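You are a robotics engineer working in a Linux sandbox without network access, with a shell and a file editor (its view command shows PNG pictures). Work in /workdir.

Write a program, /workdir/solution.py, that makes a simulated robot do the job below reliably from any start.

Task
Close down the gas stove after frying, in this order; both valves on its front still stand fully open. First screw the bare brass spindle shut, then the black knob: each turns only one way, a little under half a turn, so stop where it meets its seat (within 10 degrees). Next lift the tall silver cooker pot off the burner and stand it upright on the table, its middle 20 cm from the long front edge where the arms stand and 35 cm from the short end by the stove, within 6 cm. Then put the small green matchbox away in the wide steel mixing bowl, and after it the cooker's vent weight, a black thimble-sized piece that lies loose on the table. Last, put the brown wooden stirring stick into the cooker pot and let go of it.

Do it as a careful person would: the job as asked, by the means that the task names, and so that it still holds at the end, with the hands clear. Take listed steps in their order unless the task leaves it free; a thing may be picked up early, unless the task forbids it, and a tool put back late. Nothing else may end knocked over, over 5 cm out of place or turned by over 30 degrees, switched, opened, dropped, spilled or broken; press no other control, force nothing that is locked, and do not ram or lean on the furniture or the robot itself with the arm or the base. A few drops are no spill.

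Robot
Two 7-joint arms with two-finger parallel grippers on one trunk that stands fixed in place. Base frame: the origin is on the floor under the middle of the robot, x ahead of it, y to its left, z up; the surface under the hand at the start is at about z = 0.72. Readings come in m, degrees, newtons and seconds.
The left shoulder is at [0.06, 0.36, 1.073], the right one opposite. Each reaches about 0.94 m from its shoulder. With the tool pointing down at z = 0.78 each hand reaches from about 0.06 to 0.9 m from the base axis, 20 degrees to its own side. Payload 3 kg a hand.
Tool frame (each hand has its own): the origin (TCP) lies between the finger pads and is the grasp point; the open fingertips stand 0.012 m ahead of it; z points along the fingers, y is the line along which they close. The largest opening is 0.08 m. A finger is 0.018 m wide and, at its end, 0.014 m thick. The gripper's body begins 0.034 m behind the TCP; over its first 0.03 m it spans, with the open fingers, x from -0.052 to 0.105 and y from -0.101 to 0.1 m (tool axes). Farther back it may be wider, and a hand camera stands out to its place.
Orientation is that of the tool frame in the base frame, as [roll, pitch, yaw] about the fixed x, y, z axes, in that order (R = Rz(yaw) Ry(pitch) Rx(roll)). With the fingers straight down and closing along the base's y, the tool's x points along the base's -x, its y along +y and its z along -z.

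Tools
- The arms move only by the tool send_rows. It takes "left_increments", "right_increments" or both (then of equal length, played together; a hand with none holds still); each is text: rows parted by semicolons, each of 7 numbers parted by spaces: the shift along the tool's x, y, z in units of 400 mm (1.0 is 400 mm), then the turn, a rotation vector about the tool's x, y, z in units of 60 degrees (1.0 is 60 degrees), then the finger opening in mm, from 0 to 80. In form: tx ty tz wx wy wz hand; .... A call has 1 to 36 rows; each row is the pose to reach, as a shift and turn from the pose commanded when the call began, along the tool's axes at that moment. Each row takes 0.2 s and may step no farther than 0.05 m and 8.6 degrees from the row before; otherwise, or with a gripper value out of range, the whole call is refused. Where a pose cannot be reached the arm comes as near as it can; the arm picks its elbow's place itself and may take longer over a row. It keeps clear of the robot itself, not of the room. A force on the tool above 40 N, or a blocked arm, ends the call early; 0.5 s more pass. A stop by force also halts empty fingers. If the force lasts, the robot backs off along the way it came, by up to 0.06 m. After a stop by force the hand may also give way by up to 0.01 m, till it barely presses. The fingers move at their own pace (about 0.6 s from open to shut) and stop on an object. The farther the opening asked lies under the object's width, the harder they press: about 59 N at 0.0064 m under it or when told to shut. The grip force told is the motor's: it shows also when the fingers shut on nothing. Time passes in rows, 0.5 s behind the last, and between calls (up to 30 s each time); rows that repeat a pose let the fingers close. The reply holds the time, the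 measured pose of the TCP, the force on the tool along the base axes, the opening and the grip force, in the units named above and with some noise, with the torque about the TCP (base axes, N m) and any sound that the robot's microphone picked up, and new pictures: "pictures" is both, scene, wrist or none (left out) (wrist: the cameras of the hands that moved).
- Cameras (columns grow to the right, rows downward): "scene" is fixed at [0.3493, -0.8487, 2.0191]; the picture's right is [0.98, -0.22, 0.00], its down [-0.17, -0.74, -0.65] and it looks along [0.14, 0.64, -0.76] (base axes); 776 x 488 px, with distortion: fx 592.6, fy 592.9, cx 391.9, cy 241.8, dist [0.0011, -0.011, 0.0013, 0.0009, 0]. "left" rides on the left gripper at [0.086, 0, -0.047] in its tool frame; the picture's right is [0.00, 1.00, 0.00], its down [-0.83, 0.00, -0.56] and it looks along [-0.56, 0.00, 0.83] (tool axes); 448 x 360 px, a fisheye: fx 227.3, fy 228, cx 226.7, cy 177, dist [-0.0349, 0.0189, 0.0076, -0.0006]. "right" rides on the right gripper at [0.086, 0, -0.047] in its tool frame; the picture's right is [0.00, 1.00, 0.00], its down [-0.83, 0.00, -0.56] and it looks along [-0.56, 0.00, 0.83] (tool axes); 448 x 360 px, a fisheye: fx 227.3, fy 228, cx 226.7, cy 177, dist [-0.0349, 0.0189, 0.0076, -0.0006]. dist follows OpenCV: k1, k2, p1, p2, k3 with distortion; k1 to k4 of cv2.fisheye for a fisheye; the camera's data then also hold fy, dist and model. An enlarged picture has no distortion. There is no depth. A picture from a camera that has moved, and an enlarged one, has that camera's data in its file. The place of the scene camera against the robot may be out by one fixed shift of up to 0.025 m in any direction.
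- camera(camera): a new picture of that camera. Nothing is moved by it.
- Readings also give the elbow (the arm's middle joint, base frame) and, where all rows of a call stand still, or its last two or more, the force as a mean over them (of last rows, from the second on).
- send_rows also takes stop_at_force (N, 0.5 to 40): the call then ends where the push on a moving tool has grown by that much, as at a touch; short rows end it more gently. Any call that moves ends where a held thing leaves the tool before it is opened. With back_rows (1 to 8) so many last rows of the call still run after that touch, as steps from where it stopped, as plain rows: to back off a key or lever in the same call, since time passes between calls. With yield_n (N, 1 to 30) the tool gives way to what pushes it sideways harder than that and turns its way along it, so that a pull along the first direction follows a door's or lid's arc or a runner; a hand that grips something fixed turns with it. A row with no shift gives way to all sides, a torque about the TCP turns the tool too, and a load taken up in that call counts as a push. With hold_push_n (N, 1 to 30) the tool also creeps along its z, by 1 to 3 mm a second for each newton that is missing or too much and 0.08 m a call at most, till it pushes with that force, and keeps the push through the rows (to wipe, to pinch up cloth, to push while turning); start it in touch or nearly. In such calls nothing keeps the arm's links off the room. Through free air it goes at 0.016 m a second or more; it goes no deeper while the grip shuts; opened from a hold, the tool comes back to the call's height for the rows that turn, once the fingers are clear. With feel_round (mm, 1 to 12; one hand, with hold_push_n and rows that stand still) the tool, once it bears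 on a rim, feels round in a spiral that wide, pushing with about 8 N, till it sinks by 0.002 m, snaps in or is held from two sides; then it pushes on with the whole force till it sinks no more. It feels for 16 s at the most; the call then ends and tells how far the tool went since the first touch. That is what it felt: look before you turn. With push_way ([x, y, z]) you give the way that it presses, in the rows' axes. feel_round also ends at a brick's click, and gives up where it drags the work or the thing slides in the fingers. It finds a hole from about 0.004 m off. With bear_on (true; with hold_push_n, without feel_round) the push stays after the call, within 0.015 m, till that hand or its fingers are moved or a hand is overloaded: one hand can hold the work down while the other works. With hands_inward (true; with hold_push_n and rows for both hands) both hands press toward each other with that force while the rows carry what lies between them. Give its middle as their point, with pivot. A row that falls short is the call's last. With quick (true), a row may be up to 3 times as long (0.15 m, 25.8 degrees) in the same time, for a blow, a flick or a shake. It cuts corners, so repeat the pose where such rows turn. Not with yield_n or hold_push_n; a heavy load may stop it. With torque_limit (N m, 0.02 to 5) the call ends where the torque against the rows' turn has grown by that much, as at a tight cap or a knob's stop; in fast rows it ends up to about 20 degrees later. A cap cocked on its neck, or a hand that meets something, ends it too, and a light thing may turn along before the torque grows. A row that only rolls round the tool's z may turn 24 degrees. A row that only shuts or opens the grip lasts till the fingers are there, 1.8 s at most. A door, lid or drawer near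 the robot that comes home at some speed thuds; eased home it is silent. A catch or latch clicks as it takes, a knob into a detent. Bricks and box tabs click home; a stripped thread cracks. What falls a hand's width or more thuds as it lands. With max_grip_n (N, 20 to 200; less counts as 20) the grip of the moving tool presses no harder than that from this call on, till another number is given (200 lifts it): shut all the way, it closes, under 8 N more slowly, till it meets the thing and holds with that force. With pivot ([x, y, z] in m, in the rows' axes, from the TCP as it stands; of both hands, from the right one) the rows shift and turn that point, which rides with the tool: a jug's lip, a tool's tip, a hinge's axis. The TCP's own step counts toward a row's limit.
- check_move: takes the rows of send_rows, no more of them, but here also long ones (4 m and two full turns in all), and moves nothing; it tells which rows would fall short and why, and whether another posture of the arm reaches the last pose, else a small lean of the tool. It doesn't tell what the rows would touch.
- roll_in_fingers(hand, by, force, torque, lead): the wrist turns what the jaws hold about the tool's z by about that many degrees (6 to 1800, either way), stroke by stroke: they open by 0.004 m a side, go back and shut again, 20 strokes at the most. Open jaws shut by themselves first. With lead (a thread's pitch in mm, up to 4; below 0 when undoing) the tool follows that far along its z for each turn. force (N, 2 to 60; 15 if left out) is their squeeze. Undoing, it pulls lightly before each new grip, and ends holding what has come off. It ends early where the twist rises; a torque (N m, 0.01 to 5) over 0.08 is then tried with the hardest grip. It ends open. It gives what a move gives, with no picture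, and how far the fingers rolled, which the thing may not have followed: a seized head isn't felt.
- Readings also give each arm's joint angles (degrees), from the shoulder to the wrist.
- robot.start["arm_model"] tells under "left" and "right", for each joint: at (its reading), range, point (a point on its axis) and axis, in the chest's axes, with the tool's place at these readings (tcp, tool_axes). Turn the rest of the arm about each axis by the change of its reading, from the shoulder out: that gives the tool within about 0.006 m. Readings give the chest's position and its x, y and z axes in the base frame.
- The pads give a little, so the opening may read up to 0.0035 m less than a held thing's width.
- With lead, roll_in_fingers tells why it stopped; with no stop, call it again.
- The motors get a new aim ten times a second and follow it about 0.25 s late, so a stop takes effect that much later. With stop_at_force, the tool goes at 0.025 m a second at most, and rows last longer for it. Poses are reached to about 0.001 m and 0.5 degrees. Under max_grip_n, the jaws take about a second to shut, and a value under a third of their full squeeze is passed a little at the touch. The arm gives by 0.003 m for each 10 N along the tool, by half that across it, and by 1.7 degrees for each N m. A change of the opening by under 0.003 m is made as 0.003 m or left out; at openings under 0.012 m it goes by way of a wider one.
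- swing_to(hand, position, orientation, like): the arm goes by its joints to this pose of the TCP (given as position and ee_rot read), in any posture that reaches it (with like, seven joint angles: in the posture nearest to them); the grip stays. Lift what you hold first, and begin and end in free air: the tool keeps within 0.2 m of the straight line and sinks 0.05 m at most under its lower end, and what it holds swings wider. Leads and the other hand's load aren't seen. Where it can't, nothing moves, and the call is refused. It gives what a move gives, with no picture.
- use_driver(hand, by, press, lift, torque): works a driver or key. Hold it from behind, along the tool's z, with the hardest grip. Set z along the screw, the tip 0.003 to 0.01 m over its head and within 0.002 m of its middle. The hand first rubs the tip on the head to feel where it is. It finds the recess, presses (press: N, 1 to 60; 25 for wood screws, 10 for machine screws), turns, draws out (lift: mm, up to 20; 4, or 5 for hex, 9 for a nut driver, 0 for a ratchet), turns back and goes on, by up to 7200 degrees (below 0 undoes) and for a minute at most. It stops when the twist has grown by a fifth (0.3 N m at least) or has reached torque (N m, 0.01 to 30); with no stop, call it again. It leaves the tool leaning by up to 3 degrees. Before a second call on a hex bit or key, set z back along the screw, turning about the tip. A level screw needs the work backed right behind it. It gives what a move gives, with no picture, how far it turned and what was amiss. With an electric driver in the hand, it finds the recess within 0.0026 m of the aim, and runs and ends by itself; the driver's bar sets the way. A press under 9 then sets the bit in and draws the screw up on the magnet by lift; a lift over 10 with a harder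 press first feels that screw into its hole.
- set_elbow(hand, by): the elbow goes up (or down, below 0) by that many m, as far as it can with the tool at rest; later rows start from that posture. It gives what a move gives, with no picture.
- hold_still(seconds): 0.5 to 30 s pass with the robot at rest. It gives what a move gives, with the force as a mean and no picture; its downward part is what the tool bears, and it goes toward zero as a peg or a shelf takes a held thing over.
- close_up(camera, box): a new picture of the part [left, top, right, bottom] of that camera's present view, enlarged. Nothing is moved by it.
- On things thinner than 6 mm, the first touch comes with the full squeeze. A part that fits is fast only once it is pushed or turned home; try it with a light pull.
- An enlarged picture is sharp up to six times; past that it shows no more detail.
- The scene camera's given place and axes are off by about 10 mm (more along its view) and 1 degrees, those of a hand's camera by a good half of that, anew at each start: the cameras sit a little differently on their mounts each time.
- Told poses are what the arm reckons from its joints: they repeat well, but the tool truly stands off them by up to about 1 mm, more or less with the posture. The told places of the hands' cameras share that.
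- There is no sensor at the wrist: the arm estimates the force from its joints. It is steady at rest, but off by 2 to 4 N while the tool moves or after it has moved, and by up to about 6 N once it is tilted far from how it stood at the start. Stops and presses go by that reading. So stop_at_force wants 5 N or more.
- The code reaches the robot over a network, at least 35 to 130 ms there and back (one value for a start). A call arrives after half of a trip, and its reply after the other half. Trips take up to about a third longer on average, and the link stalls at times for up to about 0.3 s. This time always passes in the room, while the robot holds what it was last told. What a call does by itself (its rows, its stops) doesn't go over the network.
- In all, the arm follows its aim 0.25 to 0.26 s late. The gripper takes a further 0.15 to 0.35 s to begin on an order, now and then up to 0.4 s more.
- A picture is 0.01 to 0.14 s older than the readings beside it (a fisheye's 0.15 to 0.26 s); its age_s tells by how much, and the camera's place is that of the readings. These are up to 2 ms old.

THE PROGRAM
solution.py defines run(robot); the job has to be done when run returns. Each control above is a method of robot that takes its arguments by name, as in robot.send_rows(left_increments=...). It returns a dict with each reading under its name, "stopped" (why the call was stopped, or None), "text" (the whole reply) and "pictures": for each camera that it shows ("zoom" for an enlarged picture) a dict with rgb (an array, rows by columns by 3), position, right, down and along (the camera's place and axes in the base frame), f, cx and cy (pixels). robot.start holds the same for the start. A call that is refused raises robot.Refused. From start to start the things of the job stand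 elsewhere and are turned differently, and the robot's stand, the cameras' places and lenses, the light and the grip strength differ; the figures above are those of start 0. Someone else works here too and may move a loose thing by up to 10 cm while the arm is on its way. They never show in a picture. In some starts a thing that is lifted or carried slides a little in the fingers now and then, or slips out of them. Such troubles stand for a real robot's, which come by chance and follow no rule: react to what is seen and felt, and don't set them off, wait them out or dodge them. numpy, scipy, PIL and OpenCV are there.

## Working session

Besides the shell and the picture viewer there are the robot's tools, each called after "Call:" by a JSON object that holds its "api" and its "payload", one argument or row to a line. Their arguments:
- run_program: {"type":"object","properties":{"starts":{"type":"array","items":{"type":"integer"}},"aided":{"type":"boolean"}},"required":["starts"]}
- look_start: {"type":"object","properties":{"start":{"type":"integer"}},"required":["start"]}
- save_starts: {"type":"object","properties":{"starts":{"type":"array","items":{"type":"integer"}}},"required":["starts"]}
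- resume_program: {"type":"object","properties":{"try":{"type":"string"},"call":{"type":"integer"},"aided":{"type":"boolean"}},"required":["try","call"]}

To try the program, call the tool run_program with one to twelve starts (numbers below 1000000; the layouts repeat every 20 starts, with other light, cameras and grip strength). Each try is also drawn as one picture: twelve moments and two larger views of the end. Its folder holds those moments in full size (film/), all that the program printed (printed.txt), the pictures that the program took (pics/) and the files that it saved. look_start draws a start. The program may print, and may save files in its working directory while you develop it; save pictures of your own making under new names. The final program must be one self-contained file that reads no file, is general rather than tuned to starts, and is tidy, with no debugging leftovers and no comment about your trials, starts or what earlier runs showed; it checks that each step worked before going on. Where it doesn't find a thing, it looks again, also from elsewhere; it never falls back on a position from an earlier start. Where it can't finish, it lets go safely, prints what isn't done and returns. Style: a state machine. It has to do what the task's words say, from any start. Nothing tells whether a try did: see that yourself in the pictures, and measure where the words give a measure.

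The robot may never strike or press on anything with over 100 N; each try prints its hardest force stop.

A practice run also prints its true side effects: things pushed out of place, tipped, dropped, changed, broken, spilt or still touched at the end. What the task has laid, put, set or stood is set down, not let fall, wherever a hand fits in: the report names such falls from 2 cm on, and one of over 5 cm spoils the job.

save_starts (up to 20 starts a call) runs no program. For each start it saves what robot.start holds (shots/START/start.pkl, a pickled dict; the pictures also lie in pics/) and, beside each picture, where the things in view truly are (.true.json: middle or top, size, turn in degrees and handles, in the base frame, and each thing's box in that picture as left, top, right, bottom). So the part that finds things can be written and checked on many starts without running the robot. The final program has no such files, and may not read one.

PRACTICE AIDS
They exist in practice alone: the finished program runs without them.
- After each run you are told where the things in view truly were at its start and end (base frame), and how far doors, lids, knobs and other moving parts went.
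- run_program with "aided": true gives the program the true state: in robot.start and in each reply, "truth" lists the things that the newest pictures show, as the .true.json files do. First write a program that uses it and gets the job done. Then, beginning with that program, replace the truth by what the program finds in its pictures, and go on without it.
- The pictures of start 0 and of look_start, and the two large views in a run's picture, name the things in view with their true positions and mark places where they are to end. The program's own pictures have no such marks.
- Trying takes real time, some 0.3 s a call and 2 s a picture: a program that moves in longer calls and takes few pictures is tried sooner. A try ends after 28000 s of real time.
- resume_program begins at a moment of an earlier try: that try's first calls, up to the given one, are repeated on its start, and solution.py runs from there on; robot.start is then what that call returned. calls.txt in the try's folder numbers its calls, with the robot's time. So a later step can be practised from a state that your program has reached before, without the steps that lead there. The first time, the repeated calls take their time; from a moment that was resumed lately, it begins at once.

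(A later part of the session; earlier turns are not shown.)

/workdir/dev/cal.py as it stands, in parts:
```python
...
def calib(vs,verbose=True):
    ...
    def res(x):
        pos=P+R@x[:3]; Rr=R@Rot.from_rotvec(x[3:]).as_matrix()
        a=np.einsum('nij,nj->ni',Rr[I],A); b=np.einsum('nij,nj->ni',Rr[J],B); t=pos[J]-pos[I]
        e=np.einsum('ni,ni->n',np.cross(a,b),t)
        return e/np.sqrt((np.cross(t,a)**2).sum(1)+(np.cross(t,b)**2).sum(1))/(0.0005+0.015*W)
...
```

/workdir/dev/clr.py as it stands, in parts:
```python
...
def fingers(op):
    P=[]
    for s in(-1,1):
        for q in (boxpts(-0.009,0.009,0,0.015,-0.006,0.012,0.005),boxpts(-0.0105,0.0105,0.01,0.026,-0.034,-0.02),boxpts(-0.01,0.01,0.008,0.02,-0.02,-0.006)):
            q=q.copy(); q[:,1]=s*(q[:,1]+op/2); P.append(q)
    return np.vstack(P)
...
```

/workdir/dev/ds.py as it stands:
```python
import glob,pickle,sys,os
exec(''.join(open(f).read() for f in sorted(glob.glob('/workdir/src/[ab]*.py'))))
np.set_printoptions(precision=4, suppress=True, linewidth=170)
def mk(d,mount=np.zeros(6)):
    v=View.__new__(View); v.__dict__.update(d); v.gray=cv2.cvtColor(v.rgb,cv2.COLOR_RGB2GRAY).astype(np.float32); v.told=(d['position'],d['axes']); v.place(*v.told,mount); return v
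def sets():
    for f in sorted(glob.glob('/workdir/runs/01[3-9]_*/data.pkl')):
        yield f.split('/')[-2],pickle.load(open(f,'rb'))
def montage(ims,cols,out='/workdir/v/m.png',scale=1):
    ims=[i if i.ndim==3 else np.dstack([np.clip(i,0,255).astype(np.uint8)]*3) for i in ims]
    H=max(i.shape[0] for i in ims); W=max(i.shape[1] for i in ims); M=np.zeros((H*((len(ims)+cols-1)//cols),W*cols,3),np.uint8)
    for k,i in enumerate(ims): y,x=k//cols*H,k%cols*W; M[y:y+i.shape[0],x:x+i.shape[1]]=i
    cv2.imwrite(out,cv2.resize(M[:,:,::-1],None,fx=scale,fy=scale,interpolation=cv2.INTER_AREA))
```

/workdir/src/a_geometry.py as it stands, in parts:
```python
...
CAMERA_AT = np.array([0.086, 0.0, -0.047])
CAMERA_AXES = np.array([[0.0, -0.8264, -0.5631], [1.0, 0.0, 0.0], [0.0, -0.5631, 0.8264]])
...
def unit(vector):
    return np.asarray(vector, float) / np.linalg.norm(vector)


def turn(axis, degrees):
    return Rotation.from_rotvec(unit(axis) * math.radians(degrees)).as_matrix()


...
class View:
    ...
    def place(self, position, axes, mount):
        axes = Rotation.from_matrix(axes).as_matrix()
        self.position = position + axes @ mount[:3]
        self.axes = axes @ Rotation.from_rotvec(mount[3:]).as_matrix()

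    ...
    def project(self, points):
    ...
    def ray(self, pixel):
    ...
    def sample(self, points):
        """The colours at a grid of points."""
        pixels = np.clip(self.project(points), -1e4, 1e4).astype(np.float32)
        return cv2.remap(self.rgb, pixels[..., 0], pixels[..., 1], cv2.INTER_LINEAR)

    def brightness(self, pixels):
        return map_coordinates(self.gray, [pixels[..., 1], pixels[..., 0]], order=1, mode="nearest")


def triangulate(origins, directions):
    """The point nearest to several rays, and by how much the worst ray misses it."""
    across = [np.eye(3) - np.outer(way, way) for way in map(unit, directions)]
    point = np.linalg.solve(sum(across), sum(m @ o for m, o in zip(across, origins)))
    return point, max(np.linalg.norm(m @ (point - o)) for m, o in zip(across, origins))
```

View /workdir/v/m.png

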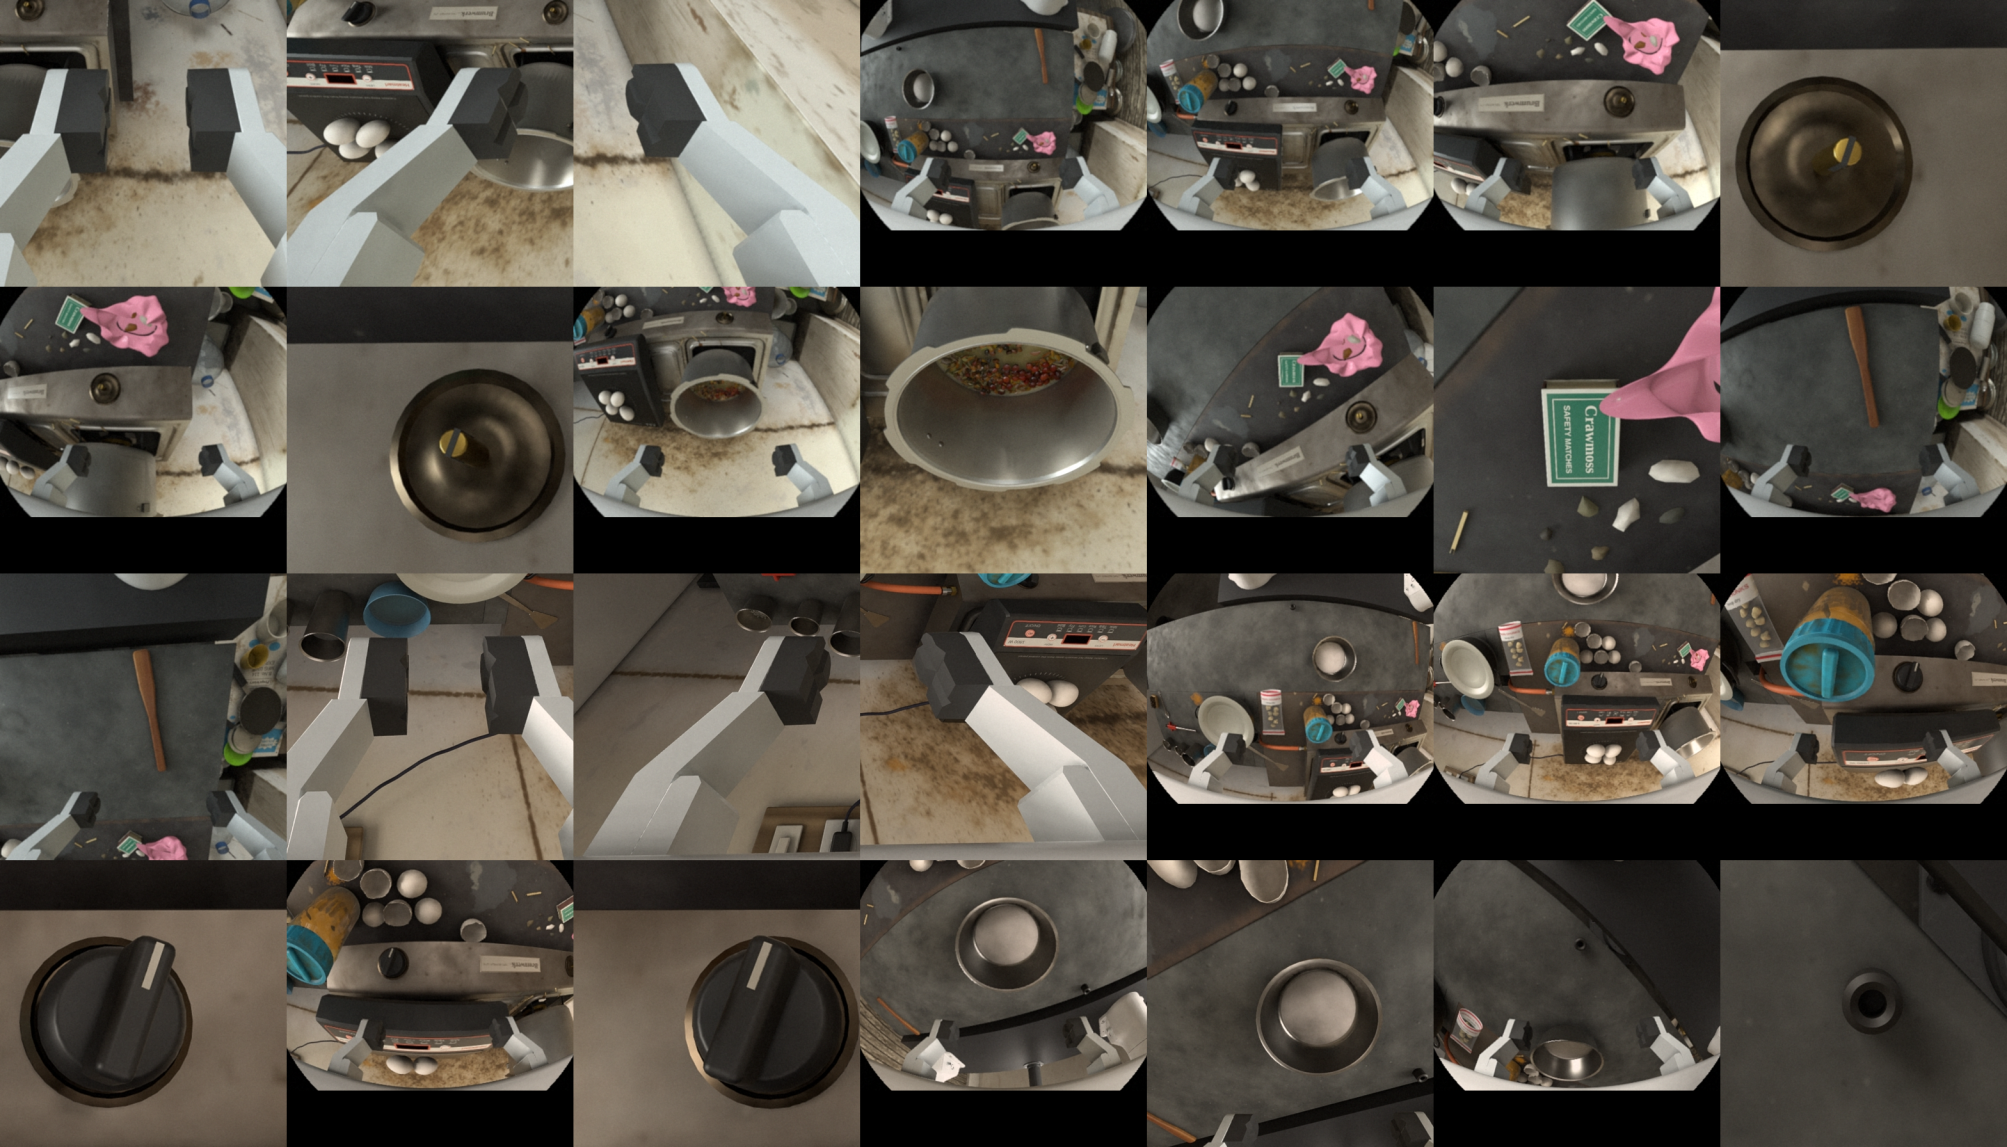

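```bash
cd /workdir; cat > src/b1_calib.py <<'EOF'
# ---------------------------------------------------------------- edges

def edge_pixels(view, points, aside, reach, signed=True):
    """Where the picture has its strongest edge near each point of a model.

    The search runs up to reach pixels along the way from points to aside; a
    signed search wants it to get brighter that way. Returns the pixels, the
    ways searched and the strengths.
    """
    pixels = view.project(points)
    ways = view.project(aside) - pixels
    along = np.gradient(pixels, axis=0)
    along /= np.linalg.norm(along, axis=1, keepdims=True)
    ways -= along * np.sum(ways * along, axis=1, keepdims=True)
    ways /= np.linalg.norm(ways, axis=1, keepdims=True)
    steps = np.arange(-reach, reach + 0.1, 0.25)
    lines = pixels[:, None] + ways[:, None] * steps[:, None]
    profile = sum(view.brightness(lines + along[:, None] * shift) for shift in (-1.5, 0, 1.5)) / 3
    slope = gaussian_filter1d(profile, 4.0, axis=1, order=1, mode="nearest") * 4
    slope = slope if signed else np.abs(slope)
    return pixels + ways * steps[slope.argmax(axis=1), None], ways, slope.max(axis=1)


# The two borders between a finger's black pad and its white shank, in the tool
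# frame, with y counted from the pad's face.
PAD_BORDERS = np.array([[[0.0081, 0.0097, -0.0030], [0.0070, 0.0104, 0.0100]],
                        [[0.0070, 0.0083, -0.0043], [-0.0070, 0.0081, -0.0049]]])
TOWARD_WHITE = np.array([[0.0, 0.0015, 0.0], [0.0, 0.0012, -0.0010]])
MOUNT_SPREAD = np.array([0.005] * 3 + [0.008] * 3)


def pad_borders(opening, finger):
    """Points along the borders of one finger, and beside each the step onto the white."""
    for (start, end), step in zip(PAD_BORDERS, TOWARD_WHITE):
        mirror = np.array([1, finger, 1])
        yield (np.linspace(start, end, 16) + Y * opening / 2) * mirror, step * mirror


def fit_mount(shots):
    """How a hand camera really sits, from enlarged pictures of its own fingers.

    shots holds (view, opening, fingers). Returns the correction, or None.
    """
    borders = [(view, points, step) for view, opening, fingers in shots for finger in fingers
               for points, step in pad_borders(opening, finger)]

    def mounted(mount):
        for view, _, _ in shots:
            view.place(CAMERA_AT, CAMERA_AXES, mount)

    def misses(mount, found):
        mounted(mount)
        return np.concatenate([np.sum((view.project(points) - pixels) * ways, axis=1)
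                               for (view, points, _), (pixels, ways, _) in zip(borders, found)])

    mounted(np.zeros(6))
    span = np.arange(-0.015, 0.0151, 0.001)
    shifts = np.stack(np.meshgrid(span, span, span), -1).reshape(-1, 3)
    contrast = np.zeros(len(shifts))
    for view, points, step in borders:
        seen = points[::5] - shifts[:, None] @ CAMERA_AXES.T
        white, black = (view.brightness(view.project(seen + side * step)) + 10 for side in (1, -1))
        contrast += np.clip(np.log(white / black), -0.5, 0.8).mean(axis=1)
    near = cv2.blur(contrast.reshape((len(span),) * 3), (3, 3)).ravel()
    mount = np.concatenate([shifts[(contrast + near).argmax()], np.zeros(3)])
    for reach in (24, 8, 4):
        mounted(mount)
        found = [edge_pixels(view, points, points + step, reach) for view, points, step in borders]
        mount = least_squares(lambda m: np.concatenate([misses(m, found), 0.5 * m / MOUNT_SPREAD]),
                              mount, loss="soft_l1", f_scale=0.5, x_scale=0.001).x
    fit_mount.found = found, borders, misses(mount, found)
    return mount if np.mean(np.abs(misses(mount, found)) < 1.5) > 0.8 else None


EOF
cat > dev/t1.py <<'EOF'
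exec(open('/workdir/dev/ds.py').read())
import time
def shots(d,h): return [(mk(d[f'{h}_f{op}_{s}']),d[f'{h}_f{op}_{s}']['opening'],(-1,1) if s==0 else (s,)) for op,s in((20,0),(80,-1),(80,1))]
if __name__=='__main__':
  ims=[]
  for n,d in sets():
    for h in('left','right'):
        t=time.time(); sh=shots(d,h); m=fit_mount(sh); f,b,r=fit_mount.found
        print(n,h,None if m is None else (np.round(m[:3]*1000,1),np.degrees(m[3:]).round(2)),np.abs(r).mean().round(2),[s[1] for s in sh],round(time.time()-t,1))
        if len(ims)<12:
          for v,_,_ in sh:
            im=v.rgb.copy()
            for (vv,p,_),(px,_,_) in zip(b,f):
                if vv is v:
                    for q in px: cv2.circle(im,tuple(np.round(q).astype(int)),1,(255,0,0),-1)
            ims.append(im)
  montage(ims,6,scale=0.7)
EOF
python dev/t1.py
```

```text
013_start0 left (array([ -2.7, -10. ,   8.5]), array([-1.94,  0.64, -0.45])) 0.92 [0.0206, 0.08, 0.08] 0.3
013_start0 right (array([-4.4, -4. , 15.9]), array([-1.52, -0.02,  0.49])) 0.96 [0.0195, 0.08, 0.08] 0.3
016_start23 left None 0.98 [0.0203, 0.08, 0.08] 0.3
016_start23 right (array([ 0.8, -0.6, -3.4]), array([-0.52, -0.34,  0.31])) 0.69 [0.0203, 0.08, 0.08] 0.3
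016_start25 left None 0.97 [0.0197, 0.08, 0.08] 0.2
016_start25 right (array([-5.2, -1.8,  1.5]), array([-0.96,  0.43,  0.53])) 0.68 [0.0199, 0.0798, 0.0798] 0.2
016_start26 left (array([-0.2, -4.1, 15.7]), array([-1.37,  0.1 , -0.19])) 0.88 [0.0202, 0.0796, 0.0796] 0.2
016_start26 right (array([ 3.1, -5.1,  2.8]), array([-0.46,  0.26,  0.39])) 0.68 [0.0194, 0.0799, 0.0799] 0.2
016_start28 left (array([ 0.6, -0. ,  4.9]), array([-1.43,  0.07, -0.52])) 0.86 [0.0202, 0.0796, 0.0796] 0.2
016_start28 right (array([ 3. , -3.5,  0.4]), array([-1.  , -0.29, -0.04])) 1.04 [0.0198, 0.0799, 0.0799] 0.2
016_start31 left None 1.04 [0.0206, 0.08, 0.08] 0.2
016_start31 right None 0.86 [0.0203, 0.0795, 0.0795] 0.2
016_start36 left None 1.08 [0.0198, 0.08, 0.08] 0.2
016_start36 right None 0.88 [0.0203, 0.08, 0.08] 0.2
```

View /workdir/v/m.png

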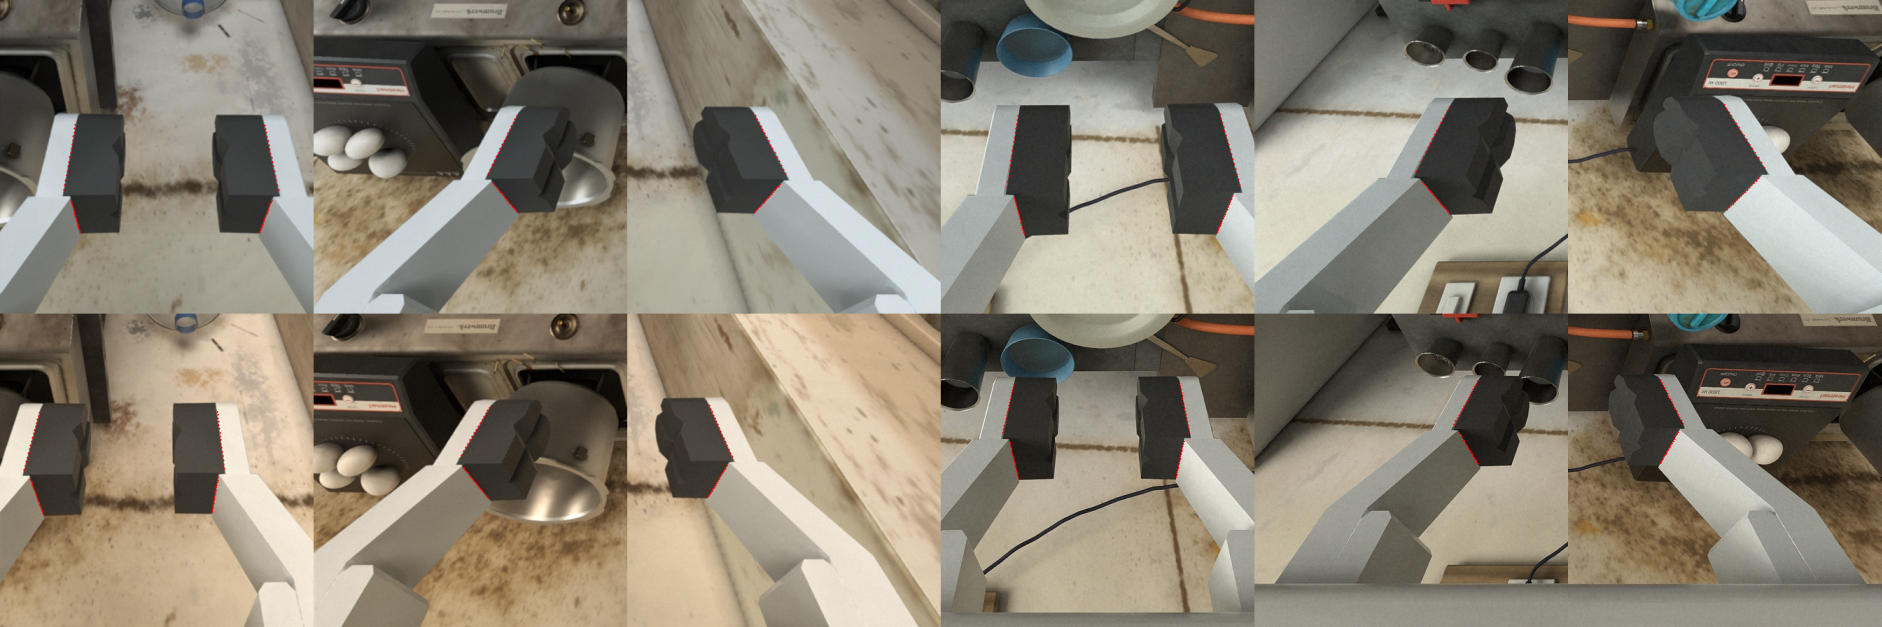

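```bash
cd /workdir; cat > dev/t2.py <<'EOF'
exec(open('/workdir/dev/t1.py').read().split("if __name__")[0])
import itertools
from scipy.sparse import lil_matrix
def feats(v,fish):
    g=v.gray.astype(np.uint8); m=np.full(g.shape,255,np.uint8)
    kp,de=cv2.SIFT_create(contrastThreshold=0.01,enable_precise_upscale=True).detectAndCompute(g,m)
    if de is None: return None
    L=np.array([v.axes.T@v.ray(k.pt) for k in kp]); ok=(L[:,1]/L[:,2]<0.2)&(L[:,2]>0.6)
    de=np.sqrt(de/de.sum(1,keepdims=True)).astype(np.float32)
    return L[ok],de[ok],(np.array([k.size for k in kp])/v.focal[0])[ok]
def matches(d,h):
    ks=[k for k in d if (k.startswith(h) and '_f' not in k) or k.rstrip('z') in (('pot','matchbox','stick') if h=='left' else ('bowl','weight'))]
    vs=[mk(d[k]) for k in ks]; F=[feats(v,v.lens is not None) for v in vs]; out=[]
    for i,j in itertools.combinations(range(len(vs)),2):
        if np.linalg.norm(vs[i].position-vs[j].position)<0.02 or len(F[i][1])<2 or len(F[j][1])<2: continue
        for a,b in cv2.BFMatcher().knnMatch(F[i][1],F[j][1],k=2):
            if a.distance<0.72*b.distance: out.append((i,j,F[i][0][a.queryIdx],F[j][0][a.trainIdx],F[i][2][a.queryIdx]+F[j][2][a.trainIdx]))
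    I,J,A,B,W=map(np.array,zip(*out)); P=np.array([v.position for v in vs]); R=np.array([v.axes for v in vs])
    def res(x,sel=slice(None)):
        pos=P+R@x[:3]; Rr=R@Rotation.from_rotvec(x[3:]).as_matrix()
        a=np.einsum('nij,nj->ni',Rr[I[sel]],A[sel]); b=np.einsum('nij,nj->ni',Rr[J[sel]],B[sel]); t=pos[J[sel]]-pos[I[sel]]
        e=np.einsum('ni,ni->n',np.cross(a,b),t)
        return e/np.sqrt((np.cross(t,a)**2).sum(1)+(np.cross(t,b)**2).sum(1))/(0.0008+0.02*W[sel])
    x=np.zeros(6)
    for sc in (10,3,1): x=least_squares(res,x,loss='cauchy',f_scale=sc,x_scale=0.01).x
    ok=np.abs(res(x))<2.5
    return (lambda x:res(x,ok)),x,ok.sum()
items=[]
for n,d in sets():
    for h in('left','right'):
        sh=[(v,round(o,2),f) for v,o,f in shots(d,h)]; fit_mount(sh); f,b,r=fit_mount.found
        meta=[(o,fi,k) for v,o,fs in sh for fi in fs for k in (0,1)]
        items.append((n,h,sh,[(bb[0],m,ff) for bb,m,ff in zip(b,meta,f)],*matches(d,h)))
def model(p):
    return np.array([[[p[0],p[1],-0.003],[p[2],p[3],0.010]],[[0.007,p[4],p[5]],[-0.007,p[6],p[7]]]])
def edge_res(B,m,it):
    r=[]
    for v,(o,fi,k),(px,ways,_) in it[3]:
        v.place(CAMERA_AT,CAMERA_AXES,m); pts=(np.linspace(*B[k],16)+Y*o/2)*[1,fi,1]
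        r.append(np.sum((v.project(pts)-px)*ways,1))
    return np.concatenate(r)
def res(x,ws):
    B=model(x[:8]); r=[]
    for i,it in enumerate(items):
        m=x[8+6*i:14+6*i]; r+=[edge_res(B,m,it)/0.5,m/np.array([.005]*3+[.006]*3),it[4](m)*ws]
    return np.concatenate(r)
x=np.r_[.0081,.0097,.007,.0104,.0083,-.0043,.0081,-.0049,np.concatenate([it[5] for it in items])]
for ws in (0.001,0.7):
    o=least_squares(res,x,args=(ws,),loss='soft_l1',x_scale=0.001); print(model(o.x[:8]).round(5).tolist())
    f=lambda m:np.r_[m[:3]*1000,np.degrees(m[3:])].round(2)
    for i,it in enumerate(items):
        m=o.x[8+6*i:14+6*i]; print(it[0],it[1],f(m),'sift',it[6],f(it[5]-m),np.abs(edge_res(model(o.x[:8]),m,it)).mean().round(2))
    print('mean',f(o.x[8:].reshape(-1,6).mean(0)))
EOF
time python dev/t2.py
```

```text
[[[0.01109, 0.0099, -0.003], [0.01085, 0.00999, 0.01]], [[0.007, 0.00819, -0.00944], [-0.007, 0.00815, -0.00949]]]
013_start0 left [-2.53 -8.11  1.87 -0.74  0.58 -0.44] sift 577 [0.11 0.09 5.14 0.16 0.25 0.02] 0.68
013_start0 right [-5.63 -2.13  9.24 -0.25  0.49  0.08] sift 123 [-3.    6.87 -2.1   0.72 -0.18  0.46] 1.2
016_start23 left [ 5.97 -3.75 -3.24 -0.01  0.86  0.05] sift 426 [-4.11  2.46  2.3   0.41  0.4  -0.1 ] 0.15
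016_start23 right [ 0.74  0.62 -9.53  0.13 -0.3   0.27] sift 184 [-2.24  4.    1.69 -0.05  0.01 -0.  ] 0.36
016_start25 left [ 0.75  1.15 -1.76  0.05 -0.05  0.43] sift 443 [-0.79  0.48  5.83 -0.23 -0.04  0.04] 1.0
016_start25 right [-5.35 -0.   -5.25  0.13  0.47  0.43] sift 183 [ 3.7   5.08 -0.63  0.25 -0.07 -0.07] 0.31
016_start26 left [-0.07 -2.5   8.82 -0.12  0.08 -0.17] sift 638 [-0.91 -0.29  4.48  0.05  0.38  0.23] 0.42
016_start26 right [ 3.12 -3.38 -3.9   0.62  0.25  0.45] sift 164 [-2.67 10.99 -1.45  0.52  0.07 -0.4 ] 1.05
016_start28 left [ 0.64  1.45 -1.76 -0.43  0.05 -0.49] sift 383 [-2.36  4.47  4.65  0.59  0.22  0.28] 0.23
016_start28 right [ 3.05 -1.77 -6.16  0.03 -0.31 -0.03] sift 147 [ 3.03  9.94 -3.09  0.24 -0.3  -0.3 ] 0.87
016_start31 left [ 3.22  6.31 -4.93  0.05 -0.2  -0.16] sift 562 [-0.38  3.11  3.34  0.28  0.48 -0.32] 0.42
016_start31 right [ 2.72  0.1   4.5   0.07 -0.14  0.43] sift 122 [ 21.07  12.46 -10.46   1.49  -0.24  -0.99] 0.6
016_start36 left [ 3.38 -5.36 -4.98  0.06  0.34 -0.41] sift 711 [ 0.98  2.03  5.28  0.29  0.3  -0.7 ] 0.99
016_start36 right [ 2.04  5.28  3.97  0.13  0.46 -0.11] sift 236 [ 2.61 10.92 -2.62  0.75 -0.23 -0.43] 0.28
mean [ 0.86 -0.86 -0.94 -0.02  0.18  0.02]
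[[[0.00744, 0.00974, -0.003], [0.00716, 0.00987, 0.01]], [[0.007, 0.00821, -0.00672], [-0.007, 0.00821, -0.00675]]]
013_start0 left [-2.86 -5.99  5.98 -0.43  0.75 -0.45] sift 577 [ 0.44 -2.03  1.02 -0.14  0.08  0.04] 0.73
013_start0 right [-5.04 -0.38 13.45 -0.14  0.25  0.32] sift 123 [-3.59  5.11 -6.32  0.6   0.05  0.22] 1.3
016_start23 left [ 5.76 -2.02  1.08  0.04  0.92 -0.1 ] sift 426 [-3.89  0.74 -2.02  0.36  0.34  0.04] 0.21
016_start23 right [ 0.95  2.05 -5.09 -0.03 -0.4   0.31] sift 184 [-2.45  2.57 -2.76  0.1   0.11 -0.04] 0.39
016_start25 left [ 0.86  2.32  2.84 -0.3  -0.16  0.33] sift 443 [-0.91 -0.69  1.24  0.12  0.07  0.14] 1.02
016_start25 right [-4.93  1.37 -0.85 -0.01  0.31  0.61] sift 183 [ 3.28  3.7  -5.03  0.39  0.09 -0.25] 0.35
016_start26 left [-0.2  -0.71 13.13 -0.01  0.2  -0.08] sift 638 [-0.79 -2.07  0.17 -0.06  0.25  0.15] 0.54
016_start26 right [ 3.21 -1.95  0.57  0.46  0.21  0.46] sift 164 [-2.77  9.56 -5.92  0.68  0.11 -0.41] 1.03
016_start28 left [ 0.6   3.15  2.6  -0.42  0.05 -0.55] sift 383 [-2.32  2.76  0.29  0.57  0.22  0.34] 0.27
016_start28 right [ 3.51 -0.46 -1.61 -0.21 -0.49  0.11] sift 147 [ 2.58  8.63 -7.64  0.48 -0.11 -0.44] 0.85
016_start31 left [ 2.4   8.48 -0.82  0.37  0.22 -0.3 ] sift 562 [ 0.44  0.93 -0.77 -0.04  0.06 -0.19] 0.62
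016_start31 right [ 2.83  2.2   8.65  0.36 -0.19  0.45] sift 122 [ 20.97  10.37 -14.61   1.2   -0.18  -1.01] 0.63
016_start36 left [ 2.06 -3.21 -0.95  0.38  0.84 -0.84] sift 711 [ 2.3  -0.12  1.25 -0.03 -0.2  -0.27] 1.01
016_start36 right [ 2.17  6.72  8.42 -0.03  0.4  -0.06] sift 236 [ 2.49  9.48 -7.08  0.91 -0.17 -0.48] 0.33
mean [0.81 0.83 3.39 0.   0.21 0.02]
real	1m59.968s
user	2m18.642s
sys	0m2.336s
```

```bash
cd /workdir; cat > dev/t3.py <<'EOF'
exec(open('/workdir/dev/t1.py').read().split("if __name__")[0])
PAD_BORDERS=np.array([[[0.00744, 0.00974, -0.003], [0.00716, 0.00987, 0.01]], [[0.007, 0.00821, -0.00672], [-0.007, 0.00821, -0.00675]]])
PAD_BORDERS[0,:,2]=[-0.005,0.008]
for n,d in sets():
    for h in('left','right'):
        s0=shots(d,h); sh=[(v,round(o,2),f) for v,o,f in s0]; m=fit_mount(sh); f,b,r=fit_mount.found
        r=r.reshape(8,16); print(n,h,[o for _,o,_ in s0][:2],r.mean(1).round(1),r.std(1).round(2),[round(v.focal[0]) for v,_,_ in sh])
EOF
python dev/t3.py
```

```text
013_start0 left [0.0206, 0.08] [-0.4 -1.  -0.5 -1.3  0.2  0.3  0.2  0.3] [0.21 0.06 0.09 0.13 0.15 0.16 0.14 0.18] [566, 502, 512]
013_start0 right [0.0195, 0.08] [ 2.3  1.3  3.9  3.5 -0.3 -0.3 -0.3 -0.4] [0.18 0.16 0.1  0.17 0.19 0.1  0.12 0.16] [564, 505, 498]
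016_start23 left [0.0203, 0.08] [ 0.3  0.2  0.8 -0.2 -0.2 -0.  -0.1 -0. ] [0.17 0.15 0.12 0.1  0.17 0.16 0.11 0.13] [564, 503, 512]
016_start23 right [0.0203, 0.08] [-0.1 -0.4  0.  -0.7 -0.   0.2  0.   0.2] [0.57 0.16 0.16 0.11 0.36 0.13 0.24 0.1 ] [565, 500, 501]
016_start25 left [0.0197, 0.08] [ 2.4  2.1  2.7  1.5 -0.3 -0.3 -0.3 -0.3] [0.01 0.12 0.11 0.14 0.13 0.09 0.1  0.09] [569, 500, 514]
016_start25 right [0.0199, 0.0798] [ 0.8  0.5  0.7  0.2 -0.4 -0.2 -0.3 -0.1] [0.56 0.14 0.08 0.   0.53 0.12 0.21 0.11] [561, 505, 496]
016_start26 left [0.0202, 0.0796] [-0.1 -0.4  0.  -0.9 -0.   0.2  0.   0.3] [0.21 0.18 0.06 0.11 0.11 0.22 0.15 0.23] [563, 498, 515]
016_start26 right [0.0194, 0.0799] [ 2.6  2.   2.6  2.  -0.3 -0.3 -0.3 -0.3] [0.15 0.1  0.12 0.01 0.19 0.1  0.14 0.07] [561, 502, 496]
016_start28 left [0.0202, 0.0796] [ 0.1 -0.2  0.2 -0.6 -0.1  0.2 -0.1  0.2] [0.15 0.11 0.   0.12 0.15 0.13 0.1  0.1 ] [571, 508, 505]
016_start28 right [0.0198, 0.0799] [ 2.3  1.9  1.9  1.4 -0.3 -0.3 -0.3 -0.3] [0.23 0.13 0.13 0.12 0.29 0.09 0.21 0.12] [561, 498, 508]
016_start31 left [0.0206, 0.08] [-0.2 -0.4 -0.  -1.   0.   0.2  0.1  0.2] [0.14 0.14 0.11 0.06 0.08 0.08 0.14 0.11] [567, 511, 507]
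016_start31 right [0.0203, 0.0795] [-0.3 -1.1 -0.3 -1.1  0.1  0.3  0.1  0.3] [0.19 0.19 0.14 0.1  0.43 0.1  0.15 0.02] [559, 493, 510]
016_start36 left [0.0198, 0.08] [ 2.5  2.2  2.2  1.1 -0.3 -0.3 -0.2 -0.3] [0.01 0.06 0.12 0.09 0.15 0.13 0.   0.1 ] [564, 509, 505]
016_start36 right [0.0203, 0.08] [ 0.  -0.2  0.2 -0.5 -0.2  0.1 -0.   0.2] [0.67 0.19 0.1  0.   0.5  0.12 0.28 0.11] [564, 500, 509]
```

```bash
cd /workdir; python - <<'EOF'
exec(open('dev/ds.py').read())
S=list(sets())
montage([d[k]['rgb'] for k in ('left_v0z','left_v1z','right_v0z','right_v1z') for n,d in S],7,scale=0.6)
EOF
```

```text
(no output)
```

View /workdir/v/m.png

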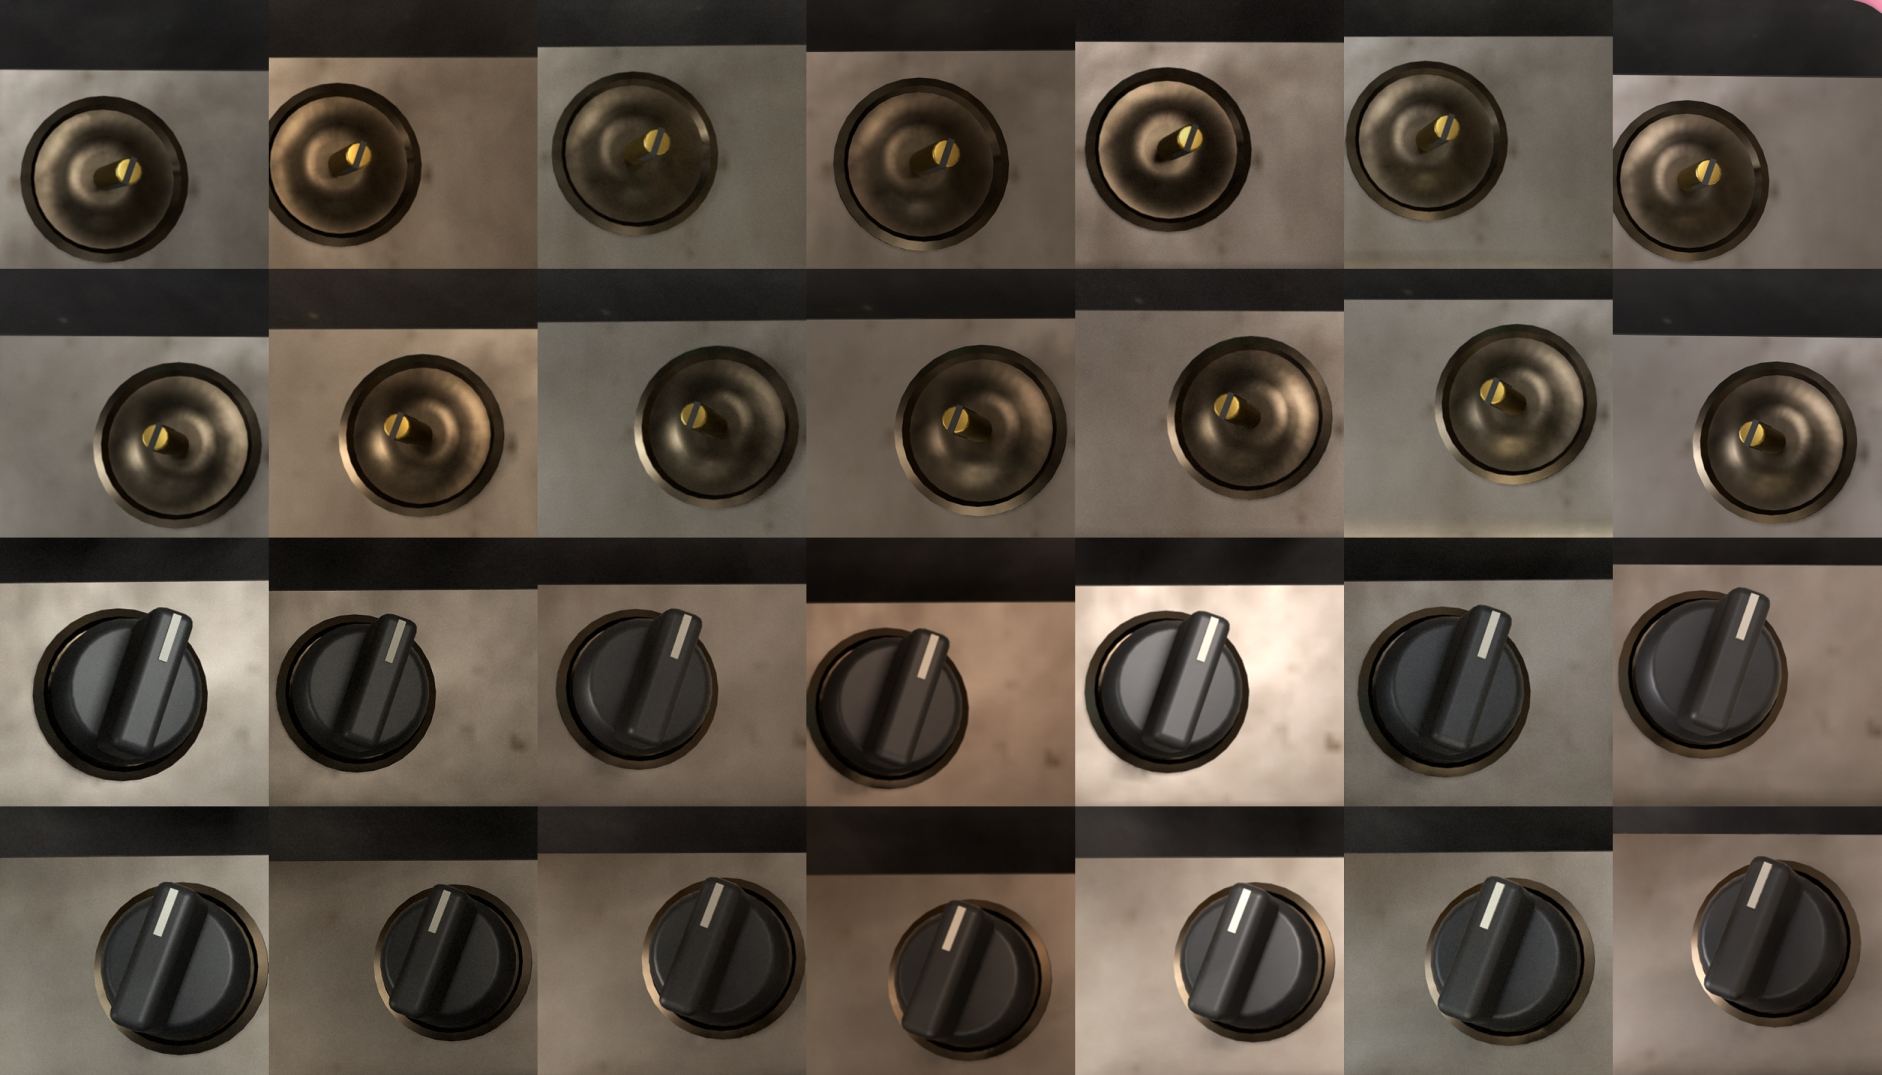

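```bash
cd /workdir; cat > src/b2_valves.py <<'EOF'
# ---------------------------------------------------------------- the valves

PANEL_OUT = turn(Y, 32) @ -X             # the stove's front leans back; the valves stand square to it
PANEL_UP = np.cross(Y, PANEL_OUT)
VALVE_HEIGHT = 0.068                     # of their feet over the table
SPINDLE_LENGTH, SPINDLE_RADIUS, SLOT_WIDTH = 0.024, 0.0035, 0.0018
FIN_TOP, FIN_REACH, FIN_HALF_WIDTH = 0.028, 0.018, 0.005
POINTER_RADIUS, POINTER_LENGTH, POINTER_WIDTH = 0.0105, 0.011, 0.0023

Mark = namedtuple("Mark", "point angle")


def dial(angle):
    """A direction on the panel: 0 is up, and a valve shuts toward smaller angles."""
    return turn(PANEL_OUT, angle) @ PANEL_UP


def facing_panel(side, up, roll):
    """A tool that points at the panel, camera below, leaning aside and up and rolled."""
    across = turn(PANEL_OUT, roll) @ Y
    lean = Rotation.from_rotvec(side * PANEL_UP + up * Y, degrees=True).as_matrix()
    return lean @ np.stack([np.cross(across, -PANEL_OUT), across, -PANEL_OUT], 1)


def find_mark(view, near, reach, tint, inside, size):
    """The place and the angle (to a half turn) of a pattern that lies parallel to the panel.

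    tint maps colours to what stands out in the pattern; inside(along, across)
    gives the depth of a point in the pattern, and size is half its extent.
    """
    grain = 0.00015
    span, own = (np.arange(-round(half / grain), round(half / grain) + 1) * grain for half in (reach + size, size))
    patch = tint(view.sample(near + span[:, None, None] * PANEL_UP + span[:, None] * Y).astype(np.float32))
    up, aside = np.meshgrid(own, own, indexing="ij")

    def match(angle):
        cos, sin = math.cos(math.radians(angle)), math.sin(math.radians(angle))
        depth = inside(up * cos + aside * sin, aside * cos - up * sin)
        pattern = np.clip(depth / (2 * grain) + 0.5, 0, 1).astype(np.float32)
        scores = cv2.matchTemplate(patch, pattern, cv2.TM_CCOEFF_NORMED, mask=(depth > -0.002).astype(np.uint8))
        scores = np.where(np.abs(scores) <= 1, scores, 0)
        return scores.max(), angle, np.unravel_index(scores.argmax(), scores.shape)

    _, angle, _ = max(match(angle) for angle in range(0, 180, 10))
    score, angle, (row, column) = max(match(angle + change) for change in range(-6, 7))
    find_mark.score = score
    if score < 0.7:
        return None
    return Mark(near + (span[row] + own[-1]) * PANEL_UP + (span[column] + own[-1]) * Y, angle)


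def find_slot(view, near, reach):
    """The slotted end of the brass spindle."""
    return find_mark(view, near, reach, lambda rgb: rgb[..., 1] - rgb[..., 2],
                     lambda along, across: np.minimum(SPINDLE_RADIUS - np.hypot(along, across),
                                                      np.abs(across) - SLOT_WIDTH / 2), 0.0056)


def find_pointer(view, near, reach):
    """The white line on the knob's fin."""
    return find_mark(view, near, reach, lambda rgb: rgb.mean(axis=-1),
                     lambda along, across: np.minimum(POINTER_LENGTH / 2 - np.abs(along),
                                                      POINTER_WIDTH / 2 - np.abs(across)), 0.008)


EOF
cat > dev/t4.py <<'EOF'
exec(open('/workdir/dev/t1.py').read().split("if __name__")[0])
PAD_BORDERS=np.array([[[0.00744, 0.00974, -0.005], [0.00716, 0.00987, 0.008]], [[0.007, 0.00821, -0.00672], [-0.007, 0.00821, -0.00675]]])
out=[]
for n,d in sets():
    for h,fn,y,L in(('left',find_slot,0.272,0.024),('right',find_pointer,-0.092,0.028)):
        sh=[(v,0.08,f) for v,o,f in shots(d,h)[1:]]; m=fit_mount(sh); f,b,r=fit_mount.found
        piv=np.array([0.671,y,0.788])+d['off'].round(2); t=time.time()
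        vs=[mk(d[f'{h}_v{k}z'],m) for k in (0,1)]; ms=[];sc=[]
        for v in vs: ms.append(fn(v,piv+PANEL_OUT*L,0.02)); sc.append(round(float(find_mark.score),2))
        P,e=triangulate([v.position for v in vs],[k.point-v.position for k,v in zip(ms,vs)]); q=P-piv
        print(n,h,(m[:3]*1000).round(1),np.degrees(m[3:]).round(2),np.abs(r).mean().round(2),'|',(np.array([q@PANEL_OUT,q@PANEL_UP,q[1]])*1000).round(1),round(e*1000,2),[k.angle for k in ms],sc,round(time.time()-t,1))
        out.append((n,h,[(v.told,v.axes.T@unit(k.point-v.position)) for v,k in zip(vs,ms)],piv))
pickle.dump(out,open('/workdir/v/marks.pkl','wb'))
EOF
python dev/t4.py
```

```text
013_start0 left [-1.9 -6.4  6. ] [-0.63  0.33 -0.25] 0.04 | [22.4  3.5  0.9] 0.38 [160, 160] [0.89, 0.92] 0.7
013_start0 right [-4.7 -0.4 13.5] [-0.14  0.1   0.38] 0.13 | [26.7 -7.3  2.9] 0.0 [160, 160] [0.83, 0.92] 0.9
016_start23 left [ 6.9 -2.1  1.2] [-0.    0.46  0.24] 0.01 | [21.2  1.8  0.9] 0.08 [160, 161] [0.88, 0.92] 0.7
016_start23 right [ 0.9  2.4 -5.3] [ 0.24 -0.37  0.3 ] 0.13 | [26.6 -8.1  2.7] 0.29 [160, 160] [0.86, 0.92] 0.8
016_start25 left [1.  2.7 2.7] [-0.04 -0.15  0.49] 0.04 | [21.7  3.2  0.9] 0.0 [160, 161] [0.91, 0.95] 0.7
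016_start25 right [-4.7  1.7 -1. ] [0.19 0.21 0.58] 0.18 | [27.8 -9.2  2.2] 0.29 [160, 160] [0.91, 0.93] 0.8
016_start26 left [ 0.7 -0.8 13.1] [-0.09 -0.23  0.05] 0.06 | [22.5  3.   2. ] 0.07 [160, 160] [0.9, 0.94] 0.7
016_start26 right [ 2.9 -1.7  0.5] [0.61 0.34 0.37] 0.07 | [28.7 -8.4  3.4] 0.0 [160, 160] [0.91, 0.94] 0.8
016_start28 left [1.2 3.1 2.5] [-0.4  -0.19 -0.38] 0.03 | [20.8  3.  -0.6] 0.08 [160, 161] [0.9, 0.92] 0.7
016_start28 right [ 3.1 -0.4 -1.6] [-0.16 -0.32 -0.02] 0.12 | [27.3 -9.6  4.7] 0.0 [160, 160] [0.87, 0.93] 0.8
016_start31 left [ 3.7  8.1 -0.7] [ 0.1 -0.4 -0.1] 0.04 | [21.2  2.7 -0.7] 0.07 [160, 160] [0.92, 0.93] 0.7
016_start31 right [2.6 1.8 8.7] [ 0.14 -0.08  0.39] 0.09 | [27.2 -8.2  4.8] 0.37 [160, 160] [0.91, 0.93] 0.8
016_start36 left [ 3.9 -3.8 -0.5] [ 0.    0.11 -0.3 ] 0.03 | [21.   2.8 -0.7] 0.6 [160, 160] [0.91, 0.93] 0.7
016_start36 right [2.6 6.9 8.3] [0.14 0.2  0.03] 0.19 | [25.4 -8.5  4.5] 0.23 [160, 160] [0.91, 0.93] 0.8
```

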